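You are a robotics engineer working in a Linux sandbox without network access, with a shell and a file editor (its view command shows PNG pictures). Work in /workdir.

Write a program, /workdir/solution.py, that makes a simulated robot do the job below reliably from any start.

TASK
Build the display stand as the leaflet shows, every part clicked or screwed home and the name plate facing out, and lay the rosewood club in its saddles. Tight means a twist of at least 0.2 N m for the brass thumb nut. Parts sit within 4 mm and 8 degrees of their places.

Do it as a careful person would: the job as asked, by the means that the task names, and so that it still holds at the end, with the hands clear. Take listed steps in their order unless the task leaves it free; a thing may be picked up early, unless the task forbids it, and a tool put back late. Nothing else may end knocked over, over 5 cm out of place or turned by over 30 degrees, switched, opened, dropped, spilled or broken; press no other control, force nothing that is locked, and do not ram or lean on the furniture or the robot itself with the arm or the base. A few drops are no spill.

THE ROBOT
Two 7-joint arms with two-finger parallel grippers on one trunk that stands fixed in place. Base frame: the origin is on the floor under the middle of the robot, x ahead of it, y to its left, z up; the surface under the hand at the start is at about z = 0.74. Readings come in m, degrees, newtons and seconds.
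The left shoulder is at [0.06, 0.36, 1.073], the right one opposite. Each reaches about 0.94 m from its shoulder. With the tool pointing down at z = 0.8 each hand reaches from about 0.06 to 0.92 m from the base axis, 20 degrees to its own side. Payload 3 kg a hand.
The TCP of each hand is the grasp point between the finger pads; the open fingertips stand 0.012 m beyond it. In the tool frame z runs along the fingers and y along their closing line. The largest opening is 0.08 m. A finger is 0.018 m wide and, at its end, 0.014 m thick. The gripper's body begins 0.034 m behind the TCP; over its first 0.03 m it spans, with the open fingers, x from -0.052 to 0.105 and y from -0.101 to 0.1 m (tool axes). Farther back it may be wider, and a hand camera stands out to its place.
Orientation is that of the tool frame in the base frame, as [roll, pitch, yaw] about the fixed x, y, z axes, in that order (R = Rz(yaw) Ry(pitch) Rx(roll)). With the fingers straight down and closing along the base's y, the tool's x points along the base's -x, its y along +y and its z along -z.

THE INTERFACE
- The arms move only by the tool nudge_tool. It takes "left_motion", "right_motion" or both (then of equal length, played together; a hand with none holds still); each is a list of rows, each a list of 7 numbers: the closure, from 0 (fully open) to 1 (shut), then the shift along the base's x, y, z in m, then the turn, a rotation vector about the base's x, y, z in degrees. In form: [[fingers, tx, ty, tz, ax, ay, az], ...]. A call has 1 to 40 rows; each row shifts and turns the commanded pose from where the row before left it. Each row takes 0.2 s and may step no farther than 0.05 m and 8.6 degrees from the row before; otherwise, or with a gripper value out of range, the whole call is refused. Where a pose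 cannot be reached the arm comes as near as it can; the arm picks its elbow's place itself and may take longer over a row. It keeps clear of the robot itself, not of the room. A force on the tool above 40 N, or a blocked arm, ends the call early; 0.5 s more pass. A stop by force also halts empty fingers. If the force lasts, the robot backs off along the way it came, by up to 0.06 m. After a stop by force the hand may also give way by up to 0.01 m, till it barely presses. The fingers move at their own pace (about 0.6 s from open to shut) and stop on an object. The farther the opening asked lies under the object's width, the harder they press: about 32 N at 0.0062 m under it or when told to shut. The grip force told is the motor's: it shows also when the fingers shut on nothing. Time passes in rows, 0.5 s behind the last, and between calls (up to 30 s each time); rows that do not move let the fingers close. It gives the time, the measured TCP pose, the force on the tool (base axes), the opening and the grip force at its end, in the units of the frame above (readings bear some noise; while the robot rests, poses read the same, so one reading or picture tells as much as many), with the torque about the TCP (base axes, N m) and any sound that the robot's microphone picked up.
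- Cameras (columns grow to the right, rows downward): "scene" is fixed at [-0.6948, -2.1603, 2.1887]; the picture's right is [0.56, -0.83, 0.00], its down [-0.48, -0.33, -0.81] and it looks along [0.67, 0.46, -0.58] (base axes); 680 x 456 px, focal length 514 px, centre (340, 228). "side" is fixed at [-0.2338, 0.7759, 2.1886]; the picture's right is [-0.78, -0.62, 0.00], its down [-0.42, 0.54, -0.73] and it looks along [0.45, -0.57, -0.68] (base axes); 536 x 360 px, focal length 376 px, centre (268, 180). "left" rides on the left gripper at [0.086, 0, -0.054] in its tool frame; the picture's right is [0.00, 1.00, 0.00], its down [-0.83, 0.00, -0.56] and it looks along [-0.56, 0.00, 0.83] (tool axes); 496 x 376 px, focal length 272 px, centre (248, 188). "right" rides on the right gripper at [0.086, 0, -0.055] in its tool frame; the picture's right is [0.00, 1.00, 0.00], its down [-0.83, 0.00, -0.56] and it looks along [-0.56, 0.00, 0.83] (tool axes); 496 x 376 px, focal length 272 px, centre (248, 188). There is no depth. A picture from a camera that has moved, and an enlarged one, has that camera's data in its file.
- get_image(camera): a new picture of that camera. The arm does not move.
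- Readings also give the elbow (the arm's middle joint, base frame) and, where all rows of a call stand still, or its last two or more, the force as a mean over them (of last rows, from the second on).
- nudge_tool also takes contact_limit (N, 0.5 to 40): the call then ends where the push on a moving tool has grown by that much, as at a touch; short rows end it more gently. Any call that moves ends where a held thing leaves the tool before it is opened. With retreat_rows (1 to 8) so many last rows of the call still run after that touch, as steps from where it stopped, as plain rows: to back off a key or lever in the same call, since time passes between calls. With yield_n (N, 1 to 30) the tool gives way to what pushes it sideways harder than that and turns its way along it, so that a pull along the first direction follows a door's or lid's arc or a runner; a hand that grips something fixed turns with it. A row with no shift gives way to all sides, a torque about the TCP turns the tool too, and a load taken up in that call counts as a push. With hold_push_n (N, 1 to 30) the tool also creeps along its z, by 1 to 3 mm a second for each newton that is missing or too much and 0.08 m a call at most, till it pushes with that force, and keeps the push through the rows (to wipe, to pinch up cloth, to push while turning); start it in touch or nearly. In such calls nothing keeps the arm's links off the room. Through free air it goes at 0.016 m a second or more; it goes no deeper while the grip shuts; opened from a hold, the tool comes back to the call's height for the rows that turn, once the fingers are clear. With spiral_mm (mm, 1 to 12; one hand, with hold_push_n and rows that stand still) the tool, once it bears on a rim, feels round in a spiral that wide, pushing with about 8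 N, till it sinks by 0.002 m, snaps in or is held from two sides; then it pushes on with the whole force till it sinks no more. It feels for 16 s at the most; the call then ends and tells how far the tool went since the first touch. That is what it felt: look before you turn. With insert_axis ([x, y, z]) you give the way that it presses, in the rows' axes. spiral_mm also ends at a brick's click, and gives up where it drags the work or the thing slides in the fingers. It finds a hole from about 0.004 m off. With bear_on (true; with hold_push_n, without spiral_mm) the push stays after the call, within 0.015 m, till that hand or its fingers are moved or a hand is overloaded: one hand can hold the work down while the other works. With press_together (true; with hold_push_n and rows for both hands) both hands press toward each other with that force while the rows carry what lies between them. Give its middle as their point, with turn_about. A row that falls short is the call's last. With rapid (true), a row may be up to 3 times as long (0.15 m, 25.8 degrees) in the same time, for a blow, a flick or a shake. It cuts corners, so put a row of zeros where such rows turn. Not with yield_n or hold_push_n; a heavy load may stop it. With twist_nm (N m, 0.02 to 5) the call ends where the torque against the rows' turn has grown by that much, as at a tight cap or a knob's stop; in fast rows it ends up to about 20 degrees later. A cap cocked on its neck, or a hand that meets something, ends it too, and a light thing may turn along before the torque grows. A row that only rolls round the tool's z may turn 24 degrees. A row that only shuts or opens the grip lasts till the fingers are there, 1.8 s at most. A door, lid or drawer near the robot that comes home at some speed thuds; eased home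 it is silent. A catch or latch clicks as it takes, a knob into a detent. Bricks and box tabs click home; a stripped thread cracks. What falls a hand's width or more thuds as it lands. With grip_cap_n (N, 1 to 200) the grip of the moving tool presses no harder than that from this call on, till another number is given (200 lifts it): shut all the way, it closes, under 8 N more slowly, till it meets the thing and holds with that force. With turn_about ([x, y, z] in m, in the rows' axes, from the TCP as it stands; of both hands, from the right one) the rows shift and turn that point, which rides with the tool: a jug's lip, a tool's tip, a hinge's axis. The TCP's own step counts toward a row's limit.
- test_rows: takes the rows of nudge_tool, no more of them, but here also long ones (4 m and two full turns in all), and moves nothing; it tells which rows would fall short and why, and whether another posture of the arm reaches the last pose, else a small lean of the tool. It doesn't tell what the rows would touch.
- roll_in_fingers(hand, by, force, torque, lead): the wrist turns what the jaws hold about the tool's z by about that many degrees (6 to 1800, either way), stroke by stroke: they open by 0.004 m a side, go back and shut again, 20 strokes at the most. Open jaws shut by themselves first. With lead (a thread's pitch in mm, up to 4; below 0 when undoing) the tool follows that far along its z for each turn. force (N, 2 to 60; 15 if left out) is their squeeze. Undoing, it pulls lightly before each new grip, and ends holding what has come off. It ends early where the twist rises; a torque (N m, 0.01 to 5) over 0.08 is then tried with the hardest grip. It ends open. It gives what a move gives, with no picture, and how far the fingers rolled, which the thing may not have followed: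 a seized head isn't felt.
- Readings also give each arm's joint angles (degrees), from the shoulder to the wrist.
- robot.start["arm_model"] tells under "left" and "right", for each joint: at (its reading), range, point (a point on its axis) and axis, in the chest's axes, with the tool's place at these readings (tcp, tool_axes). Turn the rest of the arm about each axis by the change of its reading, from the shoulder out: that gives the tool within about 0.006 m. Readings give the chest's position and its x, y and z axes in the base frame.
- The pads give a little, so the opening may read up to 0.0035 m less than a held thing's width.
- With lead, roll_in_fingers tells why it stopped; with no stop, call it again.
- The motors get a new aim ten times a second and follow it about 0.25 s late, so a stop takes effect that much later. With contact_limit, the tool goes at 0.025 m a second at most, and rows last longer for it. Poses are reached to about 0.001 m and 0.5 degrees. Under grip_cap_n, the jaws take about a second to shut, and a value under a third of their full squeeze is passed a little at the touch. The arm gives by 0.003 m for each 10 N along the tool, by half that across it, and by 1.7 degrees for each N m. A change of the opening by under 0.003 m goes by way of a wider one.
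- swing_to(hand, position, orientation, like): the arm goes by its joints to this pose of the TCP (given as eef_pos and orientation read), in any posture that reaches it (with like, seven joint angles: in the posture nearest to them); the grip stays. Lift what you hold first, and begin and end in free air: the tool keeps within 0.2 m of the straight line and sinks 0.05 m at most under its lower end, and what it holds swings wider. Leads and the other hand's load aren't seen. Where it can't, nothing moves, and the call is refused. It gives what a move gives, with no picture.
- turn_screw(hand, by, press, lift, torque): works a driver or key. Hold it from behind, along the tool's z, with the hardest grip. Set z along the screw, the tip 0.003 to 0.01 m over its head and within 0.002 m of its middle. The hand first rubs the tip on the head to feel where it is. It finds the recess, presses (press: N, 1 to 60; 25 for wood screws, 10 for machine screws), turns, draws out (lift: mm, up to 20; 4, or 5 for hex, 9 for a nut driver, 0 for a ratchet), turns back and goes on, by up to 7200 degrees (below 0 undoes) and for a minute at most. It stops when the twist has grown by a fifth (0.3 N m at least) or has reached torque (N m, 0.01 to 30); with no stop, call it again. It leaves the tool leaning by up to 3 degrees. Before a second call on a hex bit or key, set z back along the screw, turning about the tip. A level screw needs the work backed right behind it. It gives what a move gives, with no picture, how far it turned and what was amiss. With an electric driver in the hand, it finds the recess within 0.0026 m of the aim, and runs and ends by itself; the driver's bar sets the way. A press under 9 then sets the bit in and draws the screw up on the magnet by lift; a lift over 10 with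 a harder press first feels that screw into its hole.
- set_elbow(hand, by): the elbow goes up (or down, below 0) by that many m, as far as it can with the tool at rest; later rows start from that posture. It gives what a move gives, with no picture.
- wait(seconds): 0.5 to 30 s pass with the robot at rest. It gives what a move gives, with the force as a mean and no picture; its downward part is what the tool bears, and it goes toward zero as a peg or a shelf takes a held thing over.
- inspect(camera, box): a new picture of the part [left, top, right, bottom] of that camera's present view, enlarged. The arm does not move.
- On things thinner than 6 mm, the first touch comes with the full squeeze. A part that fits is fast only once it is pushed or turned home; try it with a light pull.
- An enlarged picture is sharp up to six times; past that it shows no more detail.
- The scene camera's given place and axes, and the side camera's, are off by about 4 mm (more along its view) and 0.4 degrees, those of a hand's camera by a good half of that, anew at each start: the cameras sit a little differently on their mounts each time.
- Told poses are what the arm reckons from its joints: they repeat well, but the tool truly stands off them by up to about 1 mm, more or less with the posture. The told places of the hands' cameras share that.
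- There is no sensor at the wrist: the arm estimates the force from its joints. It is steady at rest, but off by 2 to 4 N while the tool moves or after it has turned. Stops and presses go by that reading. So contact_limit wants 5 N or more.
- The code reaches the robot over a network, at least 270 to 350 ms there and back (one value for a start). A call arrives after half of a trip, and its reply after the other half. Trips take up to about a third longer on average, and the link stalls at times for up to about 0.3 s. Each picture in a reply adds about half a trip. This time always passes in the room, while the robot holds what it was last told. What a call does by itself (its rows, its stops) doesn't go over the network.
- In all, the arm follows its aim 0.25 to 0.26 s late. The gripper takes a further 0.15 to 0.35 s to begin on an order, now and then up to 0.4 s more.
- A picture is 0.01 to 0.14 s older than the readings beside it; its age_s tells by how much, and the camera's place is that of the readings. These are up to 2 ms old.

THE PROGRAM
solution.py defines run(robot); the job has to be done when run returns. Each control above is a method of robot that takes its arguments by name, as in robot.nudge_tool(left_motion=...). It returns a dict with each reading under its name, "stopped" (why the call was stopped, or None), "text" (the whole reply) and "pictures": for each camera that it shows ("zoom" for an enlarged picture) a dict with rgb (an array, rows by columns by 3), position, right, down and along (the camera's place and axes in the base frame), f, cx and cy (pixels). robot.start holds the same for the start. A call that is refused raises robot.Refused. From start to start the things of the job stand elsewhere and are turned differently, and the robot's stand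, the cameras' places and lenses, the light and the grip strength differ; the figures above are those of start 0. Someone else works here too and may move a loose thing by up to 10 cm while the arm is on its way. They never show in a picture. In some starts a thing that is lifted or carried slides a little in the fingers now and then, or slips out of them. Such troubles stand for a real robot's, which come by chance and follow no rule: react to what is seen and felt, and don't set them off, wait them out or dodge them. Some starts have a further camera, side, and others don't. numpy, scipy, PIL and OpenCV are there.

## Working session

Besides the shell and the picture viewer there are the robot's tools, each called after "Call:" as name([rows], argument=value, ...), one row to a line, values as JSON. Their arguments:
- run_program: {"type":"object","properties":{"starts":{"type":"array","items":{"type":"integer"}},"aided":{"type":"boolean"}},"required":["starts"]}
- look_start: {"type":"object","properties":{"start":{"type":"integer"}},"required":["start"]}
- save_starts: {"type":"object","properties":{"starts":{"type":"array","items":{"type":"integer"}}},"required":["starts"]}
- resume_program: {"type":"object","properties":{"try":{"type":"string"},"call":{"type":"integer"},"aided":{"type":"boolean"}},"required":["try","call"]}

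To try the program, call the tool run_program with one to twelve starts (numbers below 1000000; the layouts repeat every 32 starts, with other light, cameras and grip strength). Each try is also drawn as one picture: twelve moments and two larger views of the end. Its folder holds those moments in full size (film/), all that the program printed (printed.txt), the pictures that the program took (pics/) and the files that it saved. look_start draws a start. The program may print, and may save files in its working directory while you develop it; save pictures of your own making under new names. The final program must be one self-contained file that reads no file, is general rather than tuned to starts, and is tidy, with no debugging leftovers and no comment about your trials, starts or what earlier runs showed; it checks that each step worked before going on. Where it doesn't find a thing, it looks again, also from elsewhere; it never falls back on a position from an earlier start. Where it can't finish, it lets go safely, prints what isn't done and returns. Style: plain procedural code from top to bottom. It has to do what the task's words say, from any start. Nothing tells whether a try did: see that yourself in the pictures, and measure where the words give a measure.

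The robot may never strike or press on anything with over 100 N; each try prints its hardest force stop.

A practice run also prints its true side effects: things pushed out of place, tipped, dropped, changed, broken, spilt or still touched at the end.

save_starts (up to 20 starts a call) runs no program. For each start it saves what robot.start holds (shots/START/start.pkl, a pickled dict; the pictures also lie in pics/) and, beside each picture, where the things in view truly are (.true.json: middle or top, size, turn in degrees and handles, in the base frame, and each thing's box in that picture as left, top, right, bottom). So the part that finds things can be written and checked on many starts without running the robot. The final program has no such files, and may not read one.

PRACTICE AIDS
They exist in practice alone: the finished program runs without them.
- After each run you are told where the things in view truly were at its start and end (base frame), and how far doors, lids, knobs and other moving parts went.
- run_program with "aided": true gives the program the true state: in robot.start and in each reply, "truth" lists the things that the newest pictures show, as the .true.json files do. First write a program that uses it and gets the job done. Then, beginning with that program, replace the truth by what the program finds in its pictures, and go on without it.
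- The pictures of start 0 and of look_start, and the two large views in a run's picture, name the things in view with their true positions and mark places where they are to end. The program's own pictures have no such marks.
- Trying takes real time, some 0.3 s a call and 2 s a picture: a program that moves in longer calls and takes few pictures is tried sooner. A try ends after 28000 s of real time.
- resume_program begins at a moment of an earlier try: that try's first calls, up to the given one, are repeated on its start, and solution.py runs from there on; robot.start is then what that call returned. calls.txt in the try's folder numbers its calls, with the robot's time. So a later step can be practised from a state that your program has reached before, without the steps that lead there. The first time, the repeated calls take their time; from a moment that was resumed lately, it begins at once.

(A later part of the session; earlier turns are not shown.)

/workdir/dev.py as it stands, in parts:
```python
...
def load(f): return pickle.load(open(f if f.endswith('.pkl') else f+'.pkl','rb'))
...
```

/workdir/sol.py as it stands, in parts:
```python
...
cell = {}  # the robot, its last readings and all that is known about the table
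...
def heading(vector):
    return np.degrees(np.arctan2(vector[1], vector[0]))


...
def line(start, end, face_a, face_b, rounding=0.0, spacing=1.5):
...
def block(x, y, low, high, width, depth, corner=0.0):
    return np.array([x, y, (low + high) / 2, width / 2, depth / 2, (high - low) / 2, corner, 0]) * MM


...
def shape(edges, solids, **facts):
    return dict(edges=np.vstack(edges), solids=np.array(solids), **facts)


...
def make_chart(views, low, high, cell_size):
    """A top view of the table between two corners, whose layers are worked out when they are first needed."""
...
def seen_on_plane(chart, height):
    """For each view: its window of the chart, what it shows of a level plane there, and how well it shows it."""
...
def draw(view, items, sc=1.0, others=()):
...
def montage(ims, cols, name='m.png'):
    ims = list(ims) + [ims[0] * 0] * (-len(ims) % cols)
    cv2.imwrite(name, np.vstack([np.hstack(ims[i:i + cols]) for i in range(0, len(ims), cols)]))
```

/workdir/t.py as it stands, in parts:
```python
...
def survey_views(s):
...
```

```bash
cd /workdir && sed -i '/^import matplotlib/,$d' t2.py && cat > t3.py <<'EOF'
import pickle,numpy as np
np.set_printoptions(suppress=True,linewidth=200,precision=2)
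rows=pickle.load(open('rows.pkl','rb'))
for k in dict.fromkeys(r[1] for r in rows):
    G=[r for r in rows if r[1]==k and r[2]]; B=[r for r in rows if r[1]==k and not r[2]]
    f=lambda r:np.array([r[3],r[4],(r[5]-r[6])/sum(r[5:8]),(r[6]-r[7])/sum(r[5:8]),sum(r[5:8])/3])
    A=np.array([f(r) for r in G]); E=np.array([np.r_[r[9],r[10]] for r in G])
    print(k,len(G),'lo',A.min(0),'hi',A.max(0),'err',E.mean(0),np.abs(E).max(0))
    lo,hi=A.min(0)-[0,0,.04,.04,30],A.max(0)+[0,0,.04,.04,30]
    Bs=sorted([r for r in B if (f(r)[2:]>lo[2:]).all() and (f(r)[2:]<hi[2:]).all()],key=lambda r:-r[3]-r[4])
    for r in Bs[:4]: print('     false',r[0],f(r),r[8],r[9])
EOF
python t3.py
```

```text
washer 24 lo [  0.81   0.56   0.01  -0.03 110.91] hi [  0.89   0.82   0.08   0.02 243.78] err [-0.15 -0.06  0.05 -0.  ] [1.32 1.37 0.89 0.  ]
     false 32 [ 0.62  0.4  -0.   -0.01 81.02] panel [ 2.03 -0.79 -4.03]
     false 39 [ 0.62  0.35  0.01 -0.01 88.22] panel [ 0.09  0.64 -6.75]
     false 35 [  0.55   0.41   0.04   0.01 132.82] concho [ 0.36 -3.34  2.12]
     false 40 [  0.51   0.45   0.05   0.04 123.85] concho [-1.63 -5.69  5.01]
nut 24 lo [ 0.69  0.64  0.04  0.12 95.33] hi [  0.92   0.87   0.19   0.19 207.52] err [-0.06 -0.16  0.91 -0.  ] [1.27 1.31 1.85 0.  ]
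     false 36 [  0.58   0.38   0.09   0.09 172.48] token [ 5.51 -2.35 -4.3 ]
     false 40 [  0.55   0.4    0.09   0.08 130.08] token [ 1.63  5.14 -3.7 ]
     false 33 [  0.56   0.33   0.05   0.08 206.44] token [ 5.86 -0.14  4.49]
     false 42 [  0.53   0.35   0.04   0.08 195.78] token [ 2.28 -3.79 -0.47]
token 12 lo [  0.54   0.61   0.03   0.05 106.85] hi [  0.97   0.75   0.13   0.11 228.22] err [ 0.01  0.04  0.02 -0.  ] [1.08 0.81 1.95 0.  ]
     false 40 [  0.6    0.39   0.06   0.09 127.58] concho [-3.53 -3.99 -0.88]
     false 33 [  0.54   0.44   0.06   0.02 154.59] washer [-3.39  1.17 -3.8 ]
     false 37 [  0.54   0.43   0.07   0.04 167.39] washer [-1.96 -1.69 -6.91]
     false 36 [  0.56   0.39   0.1    0.07 119.8 ] concho [-1.93 -3.14 -2.54]
concho 24 lo [  0.54   0.64  -0.15  -0.01 144.36] hi [  0.74   0.77  -0.1    0.04 216.76] err [-0.2  -0.1   1.11 -0.  ] [1.57 0.91 2.11 0.  ]
slim pillar 12 lo [ 0.47  0.59  0.12  0.02 46.2 ] hi [ 0.74  0.72  0.22  0.14 80.33] err [ 0.01  0.15 -0.12 -0.39] [0.95 1.11 0.7  2.48]
     false 35 [ 0.45  0.44  0.18  0.07 41.66] stout pillar [-1.06 -8.41 -0.79]
     false 36 [ 0.44  0.43  0.19  0.12 68.27] stout pillar [-9.33 -0.42 -0.14]
     false 32 [ 0.48  0.38  0.12  0.08 85.29] stout pillar [-3.98 -7.01  0.59]
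     false 33 [ 0.4   0.46  0.2   0.13 68.49] stout pillar [-7.57  1.21  0.44]
stout pillar 12 lo [ 0.59  0.43  0.12  0.05 38.45] hi [ 0.76  0.68  0.23  0.13 88.55] err [-0.28 -0.28  0.47 -0.28] [1.6  3.21 3.79 1.64]
     false 38 [ 0.5   0.34  0.14  0.1  83.01] slim pillar [-2.45 -1.3   0.07]
     false 34 [ 0.47  0.31  0.09  0.06 78.36] - [-34.82  58.06   0.51]
     false 43 [  0.45   0.32   0.1    0.07 100.9 ] - [-23.99 -18.27  -2.19]
     false 36 [ 0.41  0.35  0.17  0.12 79.22] slim pillar [-4.7  -0.39 -0.3 ]
small saddle 7 lo [  0.51   0.62   0.13   0.13 132.86] hi [  0.7    0.83   0.16   0.15 168.62] err [ 0.14  0.08  0.99 -0.  ] [1.42 1.06 1.99 0.76]
     false 38 [  0.53   0.62   0.15   0.14 135.25] small saddle [-5.09  3.55  0.21]
     false 43 [  0.55   0.59   0.16   0.14 132.5 ] small saddle [-7.01  2.14  2.66]
     false 40 [  0.56   0.54   0.17   0.14 115.7 ] small saddle [-7.18 -0.88 -0.04]
     false 37 [  0.55   0.55   0.16   0.15 127.42] small saddle [-4.72  4.12 -0.05]
large saddle 12 lo [  0.56   0.33   0.09   0.11 134.34] hi [  0.88   0.81   0.16   0.15 188.14] err [0.27 0.42 0.2  0.58] [1.73 1.18 2.85 6.45]
     false 33 [  0.62   0.41   0.1    0.13 184.21] large saddle [-11.3    1.47  -0.01]
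     false 36 [  0.58   0.43   0.16   0.15 164.91] large saddle [-14.     0.7    1.01]
     false 37 [  0.56   0.39   0.13   0.14 162.84] large saddle [-12.27   0.64   0.51]
     false 33 [  0.5    0.44   0.1    0.13 185.18] large saddle [13.29 -0.47  0.66]
```

```bash
cd /workdir && cat > t4.py <<'EOF'
from t import *
cell['table']=0.74
ims=[]
leaf=shape([line((-210,-96,3),(210,-96,3),(0,-.9,.45),(0,0,1))]+[line((x,-96,3),(x,38,265),(0,-.9,.45),(0,0,1)) for x in(-210,210)]+[line((x,-96,1),(x,96,1),(0,0,1),(0,0,1)) for x in(-210,210)],[block(0,0,-9,-8,1,1)])
for s in(34,39):
    views,T=survey_views(s)
    print([(t['kind'],t['pose'][:3,3],heading(t['pose'][:3,0])) for t in T if t['kind'] in('leaflet','plinth','club')])
    for z,sub in((0.74,views),(0.0,[views[0],views[5],views[6]])):
        cell['table']=z
        chart=make_chart(sub,(0.1,-0.8),(1.2,1.1),0.002)
        tot=np.zeros((*chart['grid'].shape[:2],3));w=np.zeros(tot.shape[:2])+1e-9
        for win,top,wt in seen_on_plane(chart,z): tot[win]+=top*wt[...,None]**3; w[win]+=wt**3
        im=(tot/w[...,None]).astype(np.uint8)[:,:,::-1].transpose(1,0,2)[::-1,::-1].copy()
        for y in np.arange(-0.7,1.1,0.1): cv2.putText(im,f'|{y:.1f}',(int((1.1-y)/0.002)-3,540),0,0.4,(0,255,0))
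        for x in np.arange(0.2,1.2,0.1): cv2.putText(im,f'_{x:.1f}',(0,int((1.2-x)/0.002)),0,0.4,(0,255,0))
        ims.append(im)
    L=[t for t in T if t['kind']=='leaflet']
    if L: montage([draw(views[k],[(leaf,L[0]['pose'])]) for k in(7,8,17,16)],4,'m2.png')
montage(ims,2)
a=cv2.imread('m.png');b=cv2.imread('m2.png');b=cv2.resize(b,(a.shape[1],360));cv2.imwrite('m.png',np.vstack([a,b]))
EOF
python t4.py
```

```text
[('plinth', array([0.593, 0.138, 0.764]), np.float64(-91.0)), ('club', array([0.458, 0.14 , 0.74 ]), np.float64(-89.99999999999999)), ('leaflet', array([0.878, 0.12 , 0.74 ]), np.float64(-89.00000000000001))]
[('plinth', array([ 0.784, -0.02 ,  0.764]), np.float64(-84.0)), ('club', array([ 0.608, -0.01 ,  0.74 ]), np.float64(-89.99999999999999)), ('leaflet', array([ 1.03 , -0.004,  0.74 ]), np.float64(-95.0))]
```

View /workdir/m.png

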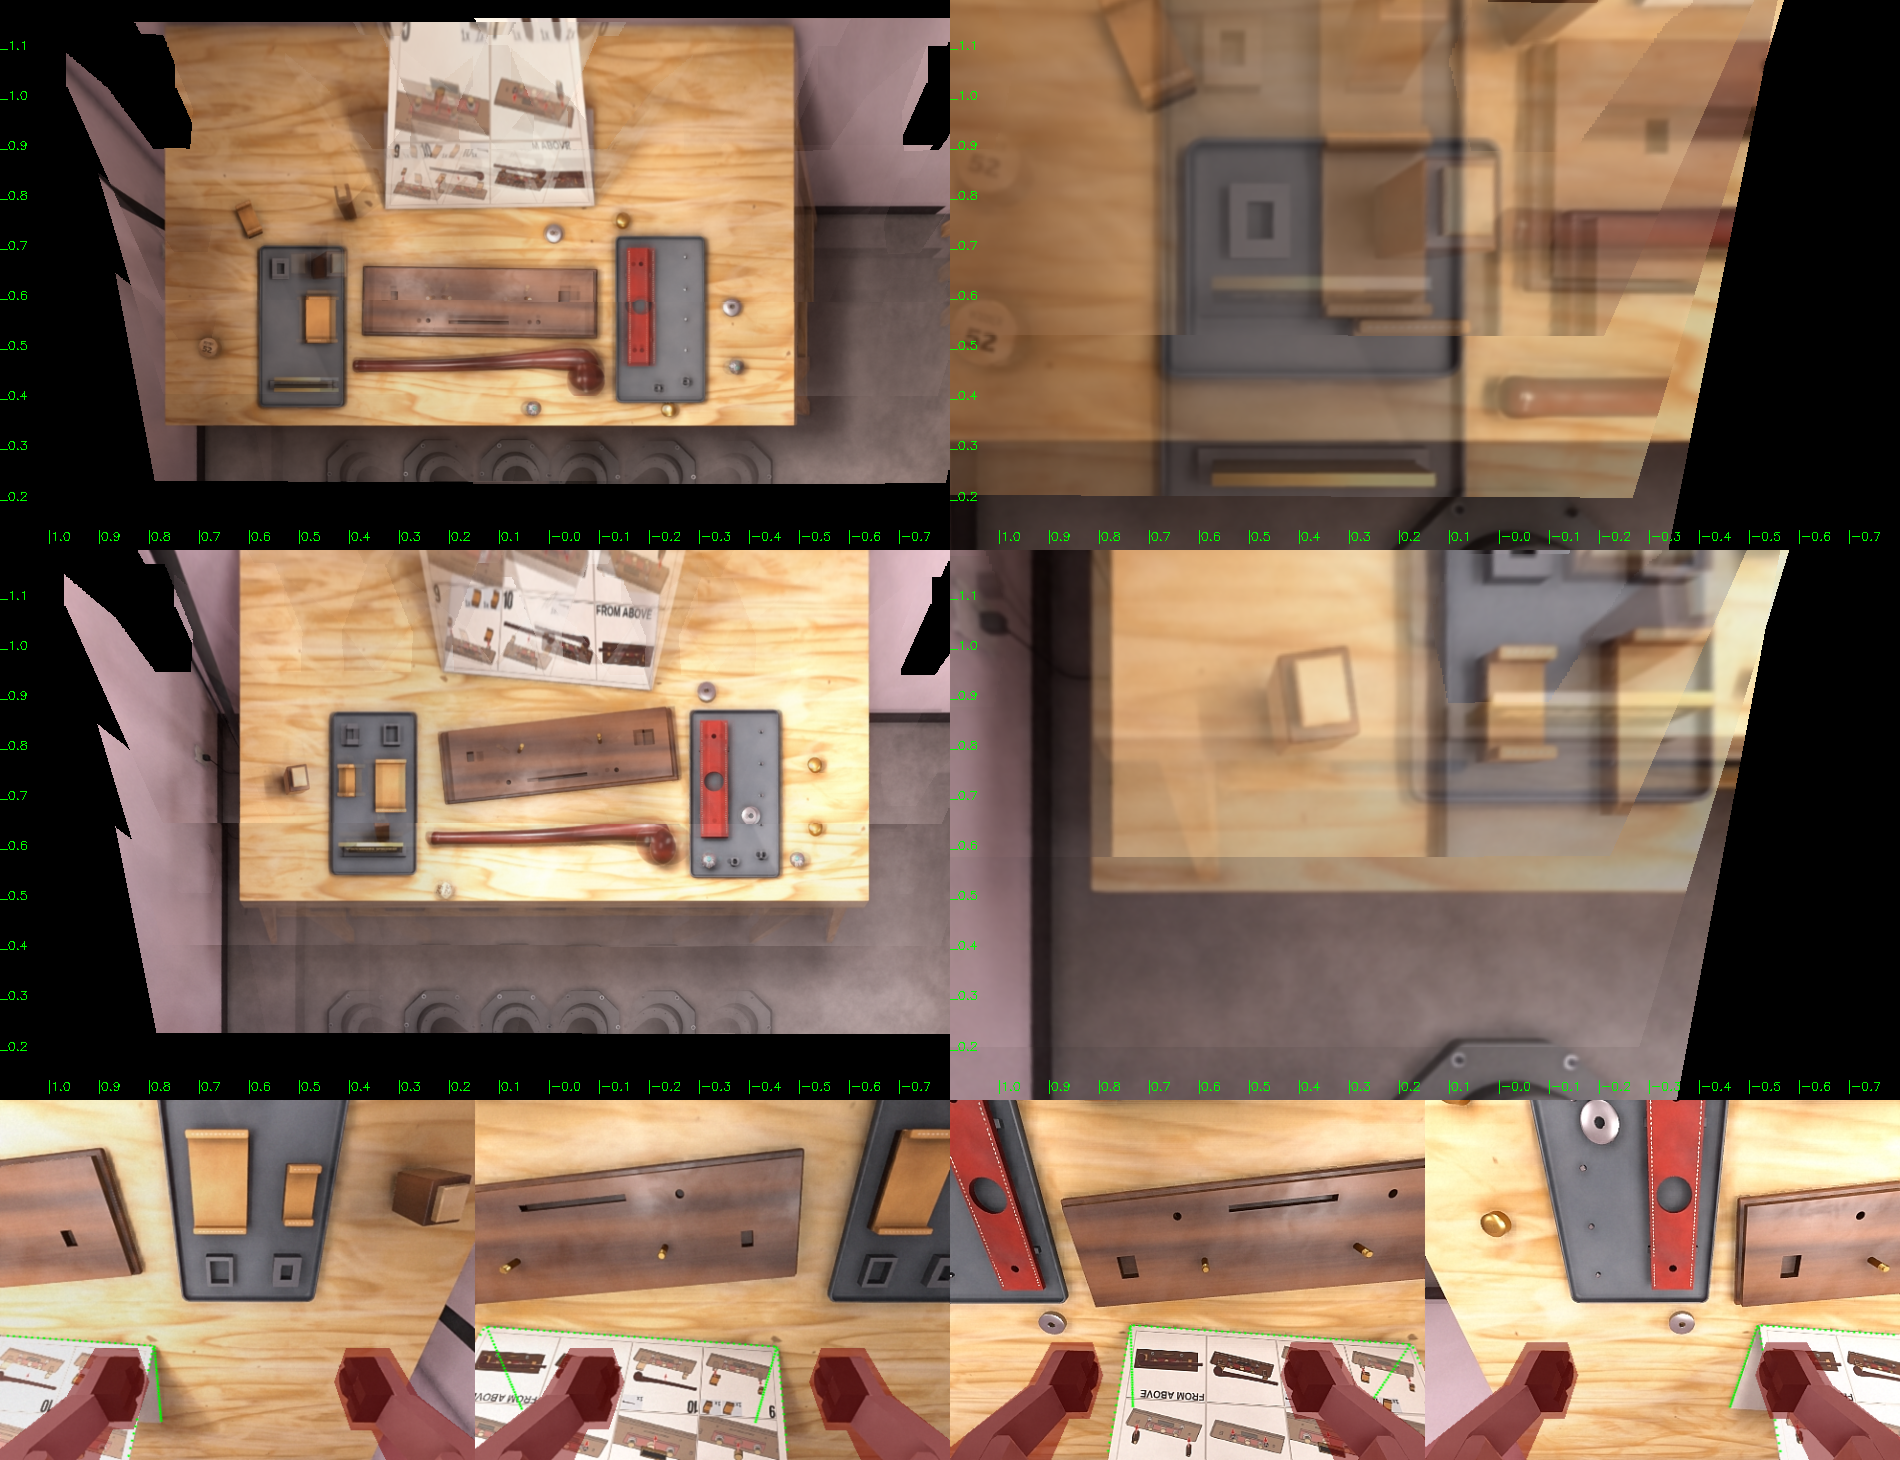

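```bash
cd /workdir; ls; cat build.py; cat src/a_frames.py src/b_shapes.py
```

```text
ba.py
build.py
cal31_left.npy
cal31_right.npy
clubfit.py
dev.py
dims.py
fing.py
fing2.py
fingfit.pkl
fingpts.pkl
geo.py
lib0.py
m.png
m2.png
m3.png
map0.png
map1.png
maps.py
mont.py
pics
rows.pkl
runs
shots
sol.py
solution.py
src
start0
t.py
t2.py
t3.py
t4.py
t_mech.py
t_survey.py
tab.py
vis.py
import sys,glob,re
# build.py final | build.py dev [extra files...]
mode=sys.argv[1]
files=sorted(glob.glob('/workdir/src/[a-z]_*.py'))
parts=[open(f).read().rstrip('\n') for f in files]
if mode!='final': parts+= [open('/workdir/src/dev_tools.py').read()]+[open(f).read() for f in sys.argv[2:]]
text='\n\n\n'.join(parts)+'\n'
if mode=='final': text=''.join(l for l in text.splitlines(True) if not l.rstrip().endswith('# DEV'))
open('/workdir/solution.py' if mode!='lib' else '/workdir/sol.py','w').write(text)
"""Builds the display stand in the order of its leaflet and lays the club in its saddles.

Both hand cameras survey the table. Each part is then looked at closely, picked up (and passed to the other
hand by way of the table if one arm can't reach both of its places), sighted over its seat, pushed or screwed
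home, and checked. Lengths are in m and angles in degrees, but the parts' shapes are given in mm.
"""
import itertools

import cv2
import numpy as np
from scipy.interpolate import CubicSpline
from scipy.spatial.transform import Rotation

MM = 0.001
UP = np.array([0.0, 0.0, 1.0])
HANDS = ('left', 'right')
SIDE = {'left': 1, 'right': -1}

cell = {}  # the robot, its last readings and all that is known about the table


# ---------------------------------------------------------------- frames

def frame(position=(0, 0, 0), rotation=np.eye(3)):
    pose = np.eye(4)
    pose[:3, :3], pose[:3, 3] = rotation, position
    return pose


def turn(axes, degrees):
    return Rotation.from_euler(axes, degrees, degrees=True).as_matrix()


def inverse(pose):
    return np.linalg.inv(pose)


def carry_points(pose, points):
    return np.asarray(points) @ pose[:3, :3].T + pose[:3, 3]


def shifted(pose, offset):
    return frame(pose[:3, 3] + offset, pose[:3, :3])


def unit(vectors):
    return vectors / (np.linalg.norm(vectors, axis=-1, keepdims=True) + 1e-12)


def heading(vector):
    return np.degrees(np.arctan2(vector[1], vector[0]))


def wrap(degrees, period=360):
    return (degrees + period / 2) % period - period / 2


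def lean(pose):
    return np.degrees(np.arccos(np.clip(pose[2, 2], -1, 1)))


def apart(pose, other):
    return np.linalg.norm(pose[:3, 3] - other[:3, 3])


def turn_between(pose, other):
    return Rotation.from_matrix(other[:3, :3] @ pose[:3, :3].T).as_rotvec(degrees=True)
# ---------------------------------------------------------------- shapes
# An edge point is a row of: place, tangent, the normals of its two faces, radius of its rounding.
# A solid is a row of: centre, half sizes, radius of its upright corners, radius added all round.

def line(start, end, face_a, face_b, rounding=0.0, spacing=1.5):
    start, end = np.array(start, float), np.array(end, float)
    length = np.linalg.norm(end - start)
    count = int(np.clip(length / spacing, 3, 14 + length / 12))
    share = 0.5 + (np.arange(count) - (count - 1) / 2) / count * (1 - min(0.25, 1.5 / length))
    rest = np.r_[unit(end - start), face_a, face_b, rounding * MM]
    return np.c_[(start + share[:, None] * (end - start)) * MM, np.tile(rest, (count, 1))]


def rim(x, y, z, width, depth, up=1, side=1, rounding=0.0):
    """A level rectangle between a face that looks up or down and walls that look outward (side 1) or hide (0)."""
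    corners = [(x + a * (width / 2 - rounding), y + b * (depth / 2 - rounding), z - up * rounding)
               for a, b in ((-1, -1), (1, -1), (1, 1), (-1, 1))]
    walls = [(0, -side, 0), (side, 0, 0), (0, side, 0), (-side, 0, 0)]
    return np.vstack([line(corners[i], corners[(i + 1) % 4], (0, 0, up), walls[i], rounding) for i in range(4)])


def posts(x, y, low, high, width, depth, rounding=0.0):
    """The four upright edges of a block; with a rounding of half its width, the outline of a cylinder."""
    spots = [(a, b, x + a * (width / 2 - rounding), y + b * (depth / 2 - rounding)) for a in (-1, 1) for b in (-1, 1)]
    return np.vstack([line((u, v, low), (u, v, high), (a, 0, 0), (0, b, 0), rounding) for a, b, u, v in spots])


def ring(x, y, z, radius, up=1, side=1):
    angles = np.linspace(0, 2 * np.pi, int(16 + 2.4 * radius), endpoint=False)
    cos, sin, nil = np.cos(angles), np.sin(angles), np.zeros_like(angles)
    places = np.c_[x + radius * cos, y + radius * sin, z + nil] * MM
    return np.c_[places, -sin, cos, nil, nil, nil, up + nil, side * cos, side * sin, nil, nil]


def tube(places, tangents, radii):
    """The outline of a round body, from points on its spine."""
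    level = unit(np.cross(tangents, UP))
    upper = np.cross(level, tangents)
    return np.vstack([np.c_[places * MM, tangents, a * level, b * upper, radii * MM] for a in (-1, 1) for b in (-1, 1)])


def ball(x, y, z, radius):
    angles = np.linspace(0, np.pi, 24, endpoint=False)
    return tube(np.tile([x, y, z], (24, 1)), np.c_[np.cos(angles), np.sin(angles), 0 * angles], np.full(24, radius))


def block(x, y, low, high, width, depth, corner=0.0):
    return np.array([x, y, (low + high) / 2, width / 2, depth / 2, (high - low) / 2, corner, 0]) * MM


def drum(x, y, low, high, radius):
    return block(x, y, low, high, 2 * radius, 2 * radius, radius)


def bead(x, y, z, radius):
    return np.array([x, y, z, 0, 0, 0, 0, radius]) * MM


def distance_to(solids, points):
    """The signed distance from each point to the nearest of the solids."""
    x, y, z = (np.abs(points[..., None, i] - solids[:, i]) - solids[:, 3 + i] for i in range(3))
    x, y = x + solids[:, 6], y + solids[:, 6]
    across = np.hypot(np.maximum(x, 0), np.maximum(y, 0)) + np.minimum(np.maximum(x, y), 0) - solids[:, 6]
    outside = np.hypot(np.maximum(across, 0), np.maximum(z, 0))
    return (outside + np.minimum(np.maximum(across, z), 0) - solids[:, 7]).min(-1)


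def shape(edges, solids, **facts):
    return dict(edges=np.vstack(edges), solids=np.array(solids), **facts)


def plinth_shape():
    edges = [rim(0, 0, 0, 458, 128), rim(0, 0, -24, 470, 140, -1), rim(0, -44, 0, 111.2, 7.2, 1, 0),
             rim(-175, 12, 0, 12.8, 18.8, 1, 0), rim(175, 12, 0, 20.8, 28.8, 1, 0)]
    solids = [block(0, 0, -24, 0, 458, 128), block(0, 0, -24, -12, 470, 140)]
    for side in (-1, 1):
        edges += [ring(110 * side, -42, 0, 4.4, 1, 0), ring(85 * side, 12, 24.2, 2.95), posts(85 * side, 12, 1, 16, 8, 8, 4)]
        solids += [drum(85 * side, 12, 0, 24, 3.7)]
    return shape(edges, solids, period=360)


def tray_shape(width, depth, fittings):
    walls = [block(a * (width - 3) / 2, 0, 0, 12, 3, depth) for a in (-1, 1)]
    walls += [block(0, a * (depth - 3) / 2, 0, 12, width, 3) for a in (-1, 1)]
    return shape([rim(0, 0, 12, width, depth), rim(0, 0, 0, width, depth, -1)],
                 [block(0, 0, 0, 4, width, depth)] + walls + fittings, period=360)


def pillar_shape(width, depth, tenon_width, tenon_depth):
    edges = [rim(0, 0, 74, tenon_width - 2.4, tenon_depth - 2.4), rim(0, 0, 73, tenon_width, tenon_depth),
             posts(0, 0, 67, 73, tenon_width, tenon_depth), rim(0, 0, 66.5, tenon_width, tenon_depth, 1, 0),
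             rim(0, 0, 66.5, width, depth, 1, 1, 2), posts(0, 0, 14, 64, width, depth, 2),
             rim(0, 0, 11.5, width, depth, -1, 1, 2), posts(0, 0, 1, 11.5, tenon_width, tenon_depth)]
    solids = [block(0, 0, 12, 66, width - 0.6, depth - 0.6, 2), block(0, 0, 0, 73, tenon_width, tenon_depth)]
    return shape(edges, solids, period=180, height=74, widths={0: depth, 90: width}, grip=55, floor=12)


def saddle_shape(width, depth):
    edges = [rim(0, 0, 10, width, depth, 0), posts(0, 0, 0, 10, width, depth), rim(0, 0, 0, width, depth, -1),
             rim(0, 0, 14, width, depth, 1, 1, 1)]
    solids = [block(0, 0, 0, 13.5, width - 0.6, depth - 0.6)]
    for y in (3.5 - depth / 2, depth / 2 - 3.5):
        edges += [rim(0, y, 25, width, 7, 1, 1, 2), posts(0, y, 15, 23, width, 7, 2)]
        solids += [block(0, y, 13, 24.4, width - 0.6, 6.4)]
    widths = {0: depth, 90: width} if depth < 70 else {90: width}
    return shape(edges, solids, period=180, height=25, widths=widths, grip=13, floor=0)


def club_shape():
    knots = np.array([[-238, 9, 13, 11.7], [-200, 9.2, 13.2, 10.7], [-150, 9.6, 13.4, 10.9], [-75, 11, 13.9, 11.6],
                      [0, 14.1, 14.5, 12.5], [60, 17.6, 15.2, 13.8], [110, 21.6, 16, 15.5], [150, 23, 18.1, 18.8],
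                      [185, 23.1, 21.2, 22], [210, 20.3, 25.7, 22.5]])
    spline, stations = CubicSpline(knots[:, 0], knots), np.linspace(-238, 205, 45)
    spine = spline(stations)
    edges = [tube(spine[:, :3], unit(spline(stations, 1)[:, :3]), spine[:, 3]), ball(217.5, -12.6, 34.3, 33.1)]
    solids = [bead(*point) for point in spine] + [bead(217.5, -12.6, 34.3, 33.1)]
    return shape(edges, solids, period=360, height=68, widths={0: 30, 180: 30}, grip=16, floor=0, handle=(95, 20.4))


SHAPES = {
    'plinth': plinth_shape(),
    'brass tray': tray_shape(180, 330, [drum(55, y, 0, 12, 2.5) for y in (120, 57, -5, -62)]
                             + [drum(0, -135, 0, 15, 9), drum(55, -123, 0, 15, 9)]
                             + [block(-42, y, 0, 11, 70, 8) for y in (-40, 88)]),
    'pillar tray': tray_shape(170, 320, [block(x, 115, 0, 16, 31, 40) for x in (-41, 41)] + [block(0, -115, 0, 16, 130, 20)]),
    'panel': shape([rim(0, 0, 8, 230, 52), rim(0, 0, 0, 230, 52, -1), ring(0, 0, 8, 18.5, 1, 0),
                    ring(-85, 0, 8, 4.4, 1, 0), ring(85, 0, 8, 4.4, 1, 0)], [block(0, 0, 0, 8, 230, 52)],
                   period=180, height=8, widths={0: 52}, grip=12.7, floor=0),
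    'washer': shape([ring(0, 0, 8, 18), ring(0, 0, 9, 5, 1, 0), ring(0, 0, 0, 18, -1), posts(0, 0, 0, 8, 36, 36, 18)],
                    [drum(0, 0, 0, 8, 18)], period=0, height=9, widths={0: 36}, grip=12.7, floor=0),
    'nut': shape([ring(0, 0, 13, 13.5), ring(0, 0, 0, 13.5, -1), posts(0, 0, 0, 13, 27, 27, 13.5)],
                 [drum(0, 0, 0, 13, 13.3), drum(0, 0, 13, 16, 6)], period=0, height=17, widths={0: 27}, grip=14, floor=0),
    'token': shape([ring(0, 0, 22, 17), ring(0, 0, 21, 18), ring(0, 0, 1, 18, -1), posts(0, 0, 1, 21, 36, 36, 18)],
                   [drum(0, 0, 0, 21, 18)], period=0, height=22, widths={0: 36}, grip=21.5, floor=8),
    'plate': shape([rim(0, 0, 40, 110, 6), posts(0, 0, 12, 40, 110, 6)], [block(0, 0, 0, 40, 110, 6)],
                   period=360, height=40, widths={0: 6, 180: 6}, grip=34, floor=12),
    'concho': shape([ring(0, 0, 17.5, 14), ring(0, 0, 8, 14, -1), posts(0, 0, 8, 17.5, 28, 28, 14), ring(0, 0, 25, 4.65)],
                    [drum(0, 0, 0, 8, 4), drum(0, 0, 8, 17.5, 14), drum(0, 0, 17, 20.5, 10), drum(0, 0, 17, 25, 4.6)],
                    period=0, height=27, widths={0: 28}, grip=20.7, floor=8),
    'slim pillar': pillar_shape(24, 30, 12, 18),
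    'stout pillar': pillar_shape(32, 40, 20, 28),
    'small saddle': saddle_shape(30, 58),
    'large saddle': saddle_shape(56, 96),
    'club': club_shape(),
}

# The leaflet's steps: the part, where its foot ends up (mm from the middle of the plinth's top, x to the right
# and y to the back), and how far above that it first meets its stud, hole or tenon.
STEPS = [
    ('panel', (0, 12, 0), 24.5),
    ('washer', (85, 12, 8), 16.5), ('washer', (-85, 12, 8), 16.5),
    ('nut', (85, 12, 17), 7.5), ('nut', (-85, 12, 17), 7.5),
    ('token', (0, 12, 0), 8),
    ('plate', (0, -44, -10), 10),
    ('concho', (110, -42, -8), 8), ('concho', (-110, -42, -8), 8),
    ('slim pillar', (-175, 12, -11.5), 11.5), ('stout pillar', (175, 12, -11.5), 11.5),
    ('small saddle', (-175, 12, 55), 7.5), ('large saddle', (175, 12, 55), 7.5),
    ('club', (-23.5, 8.5, 68), 11),
]
```

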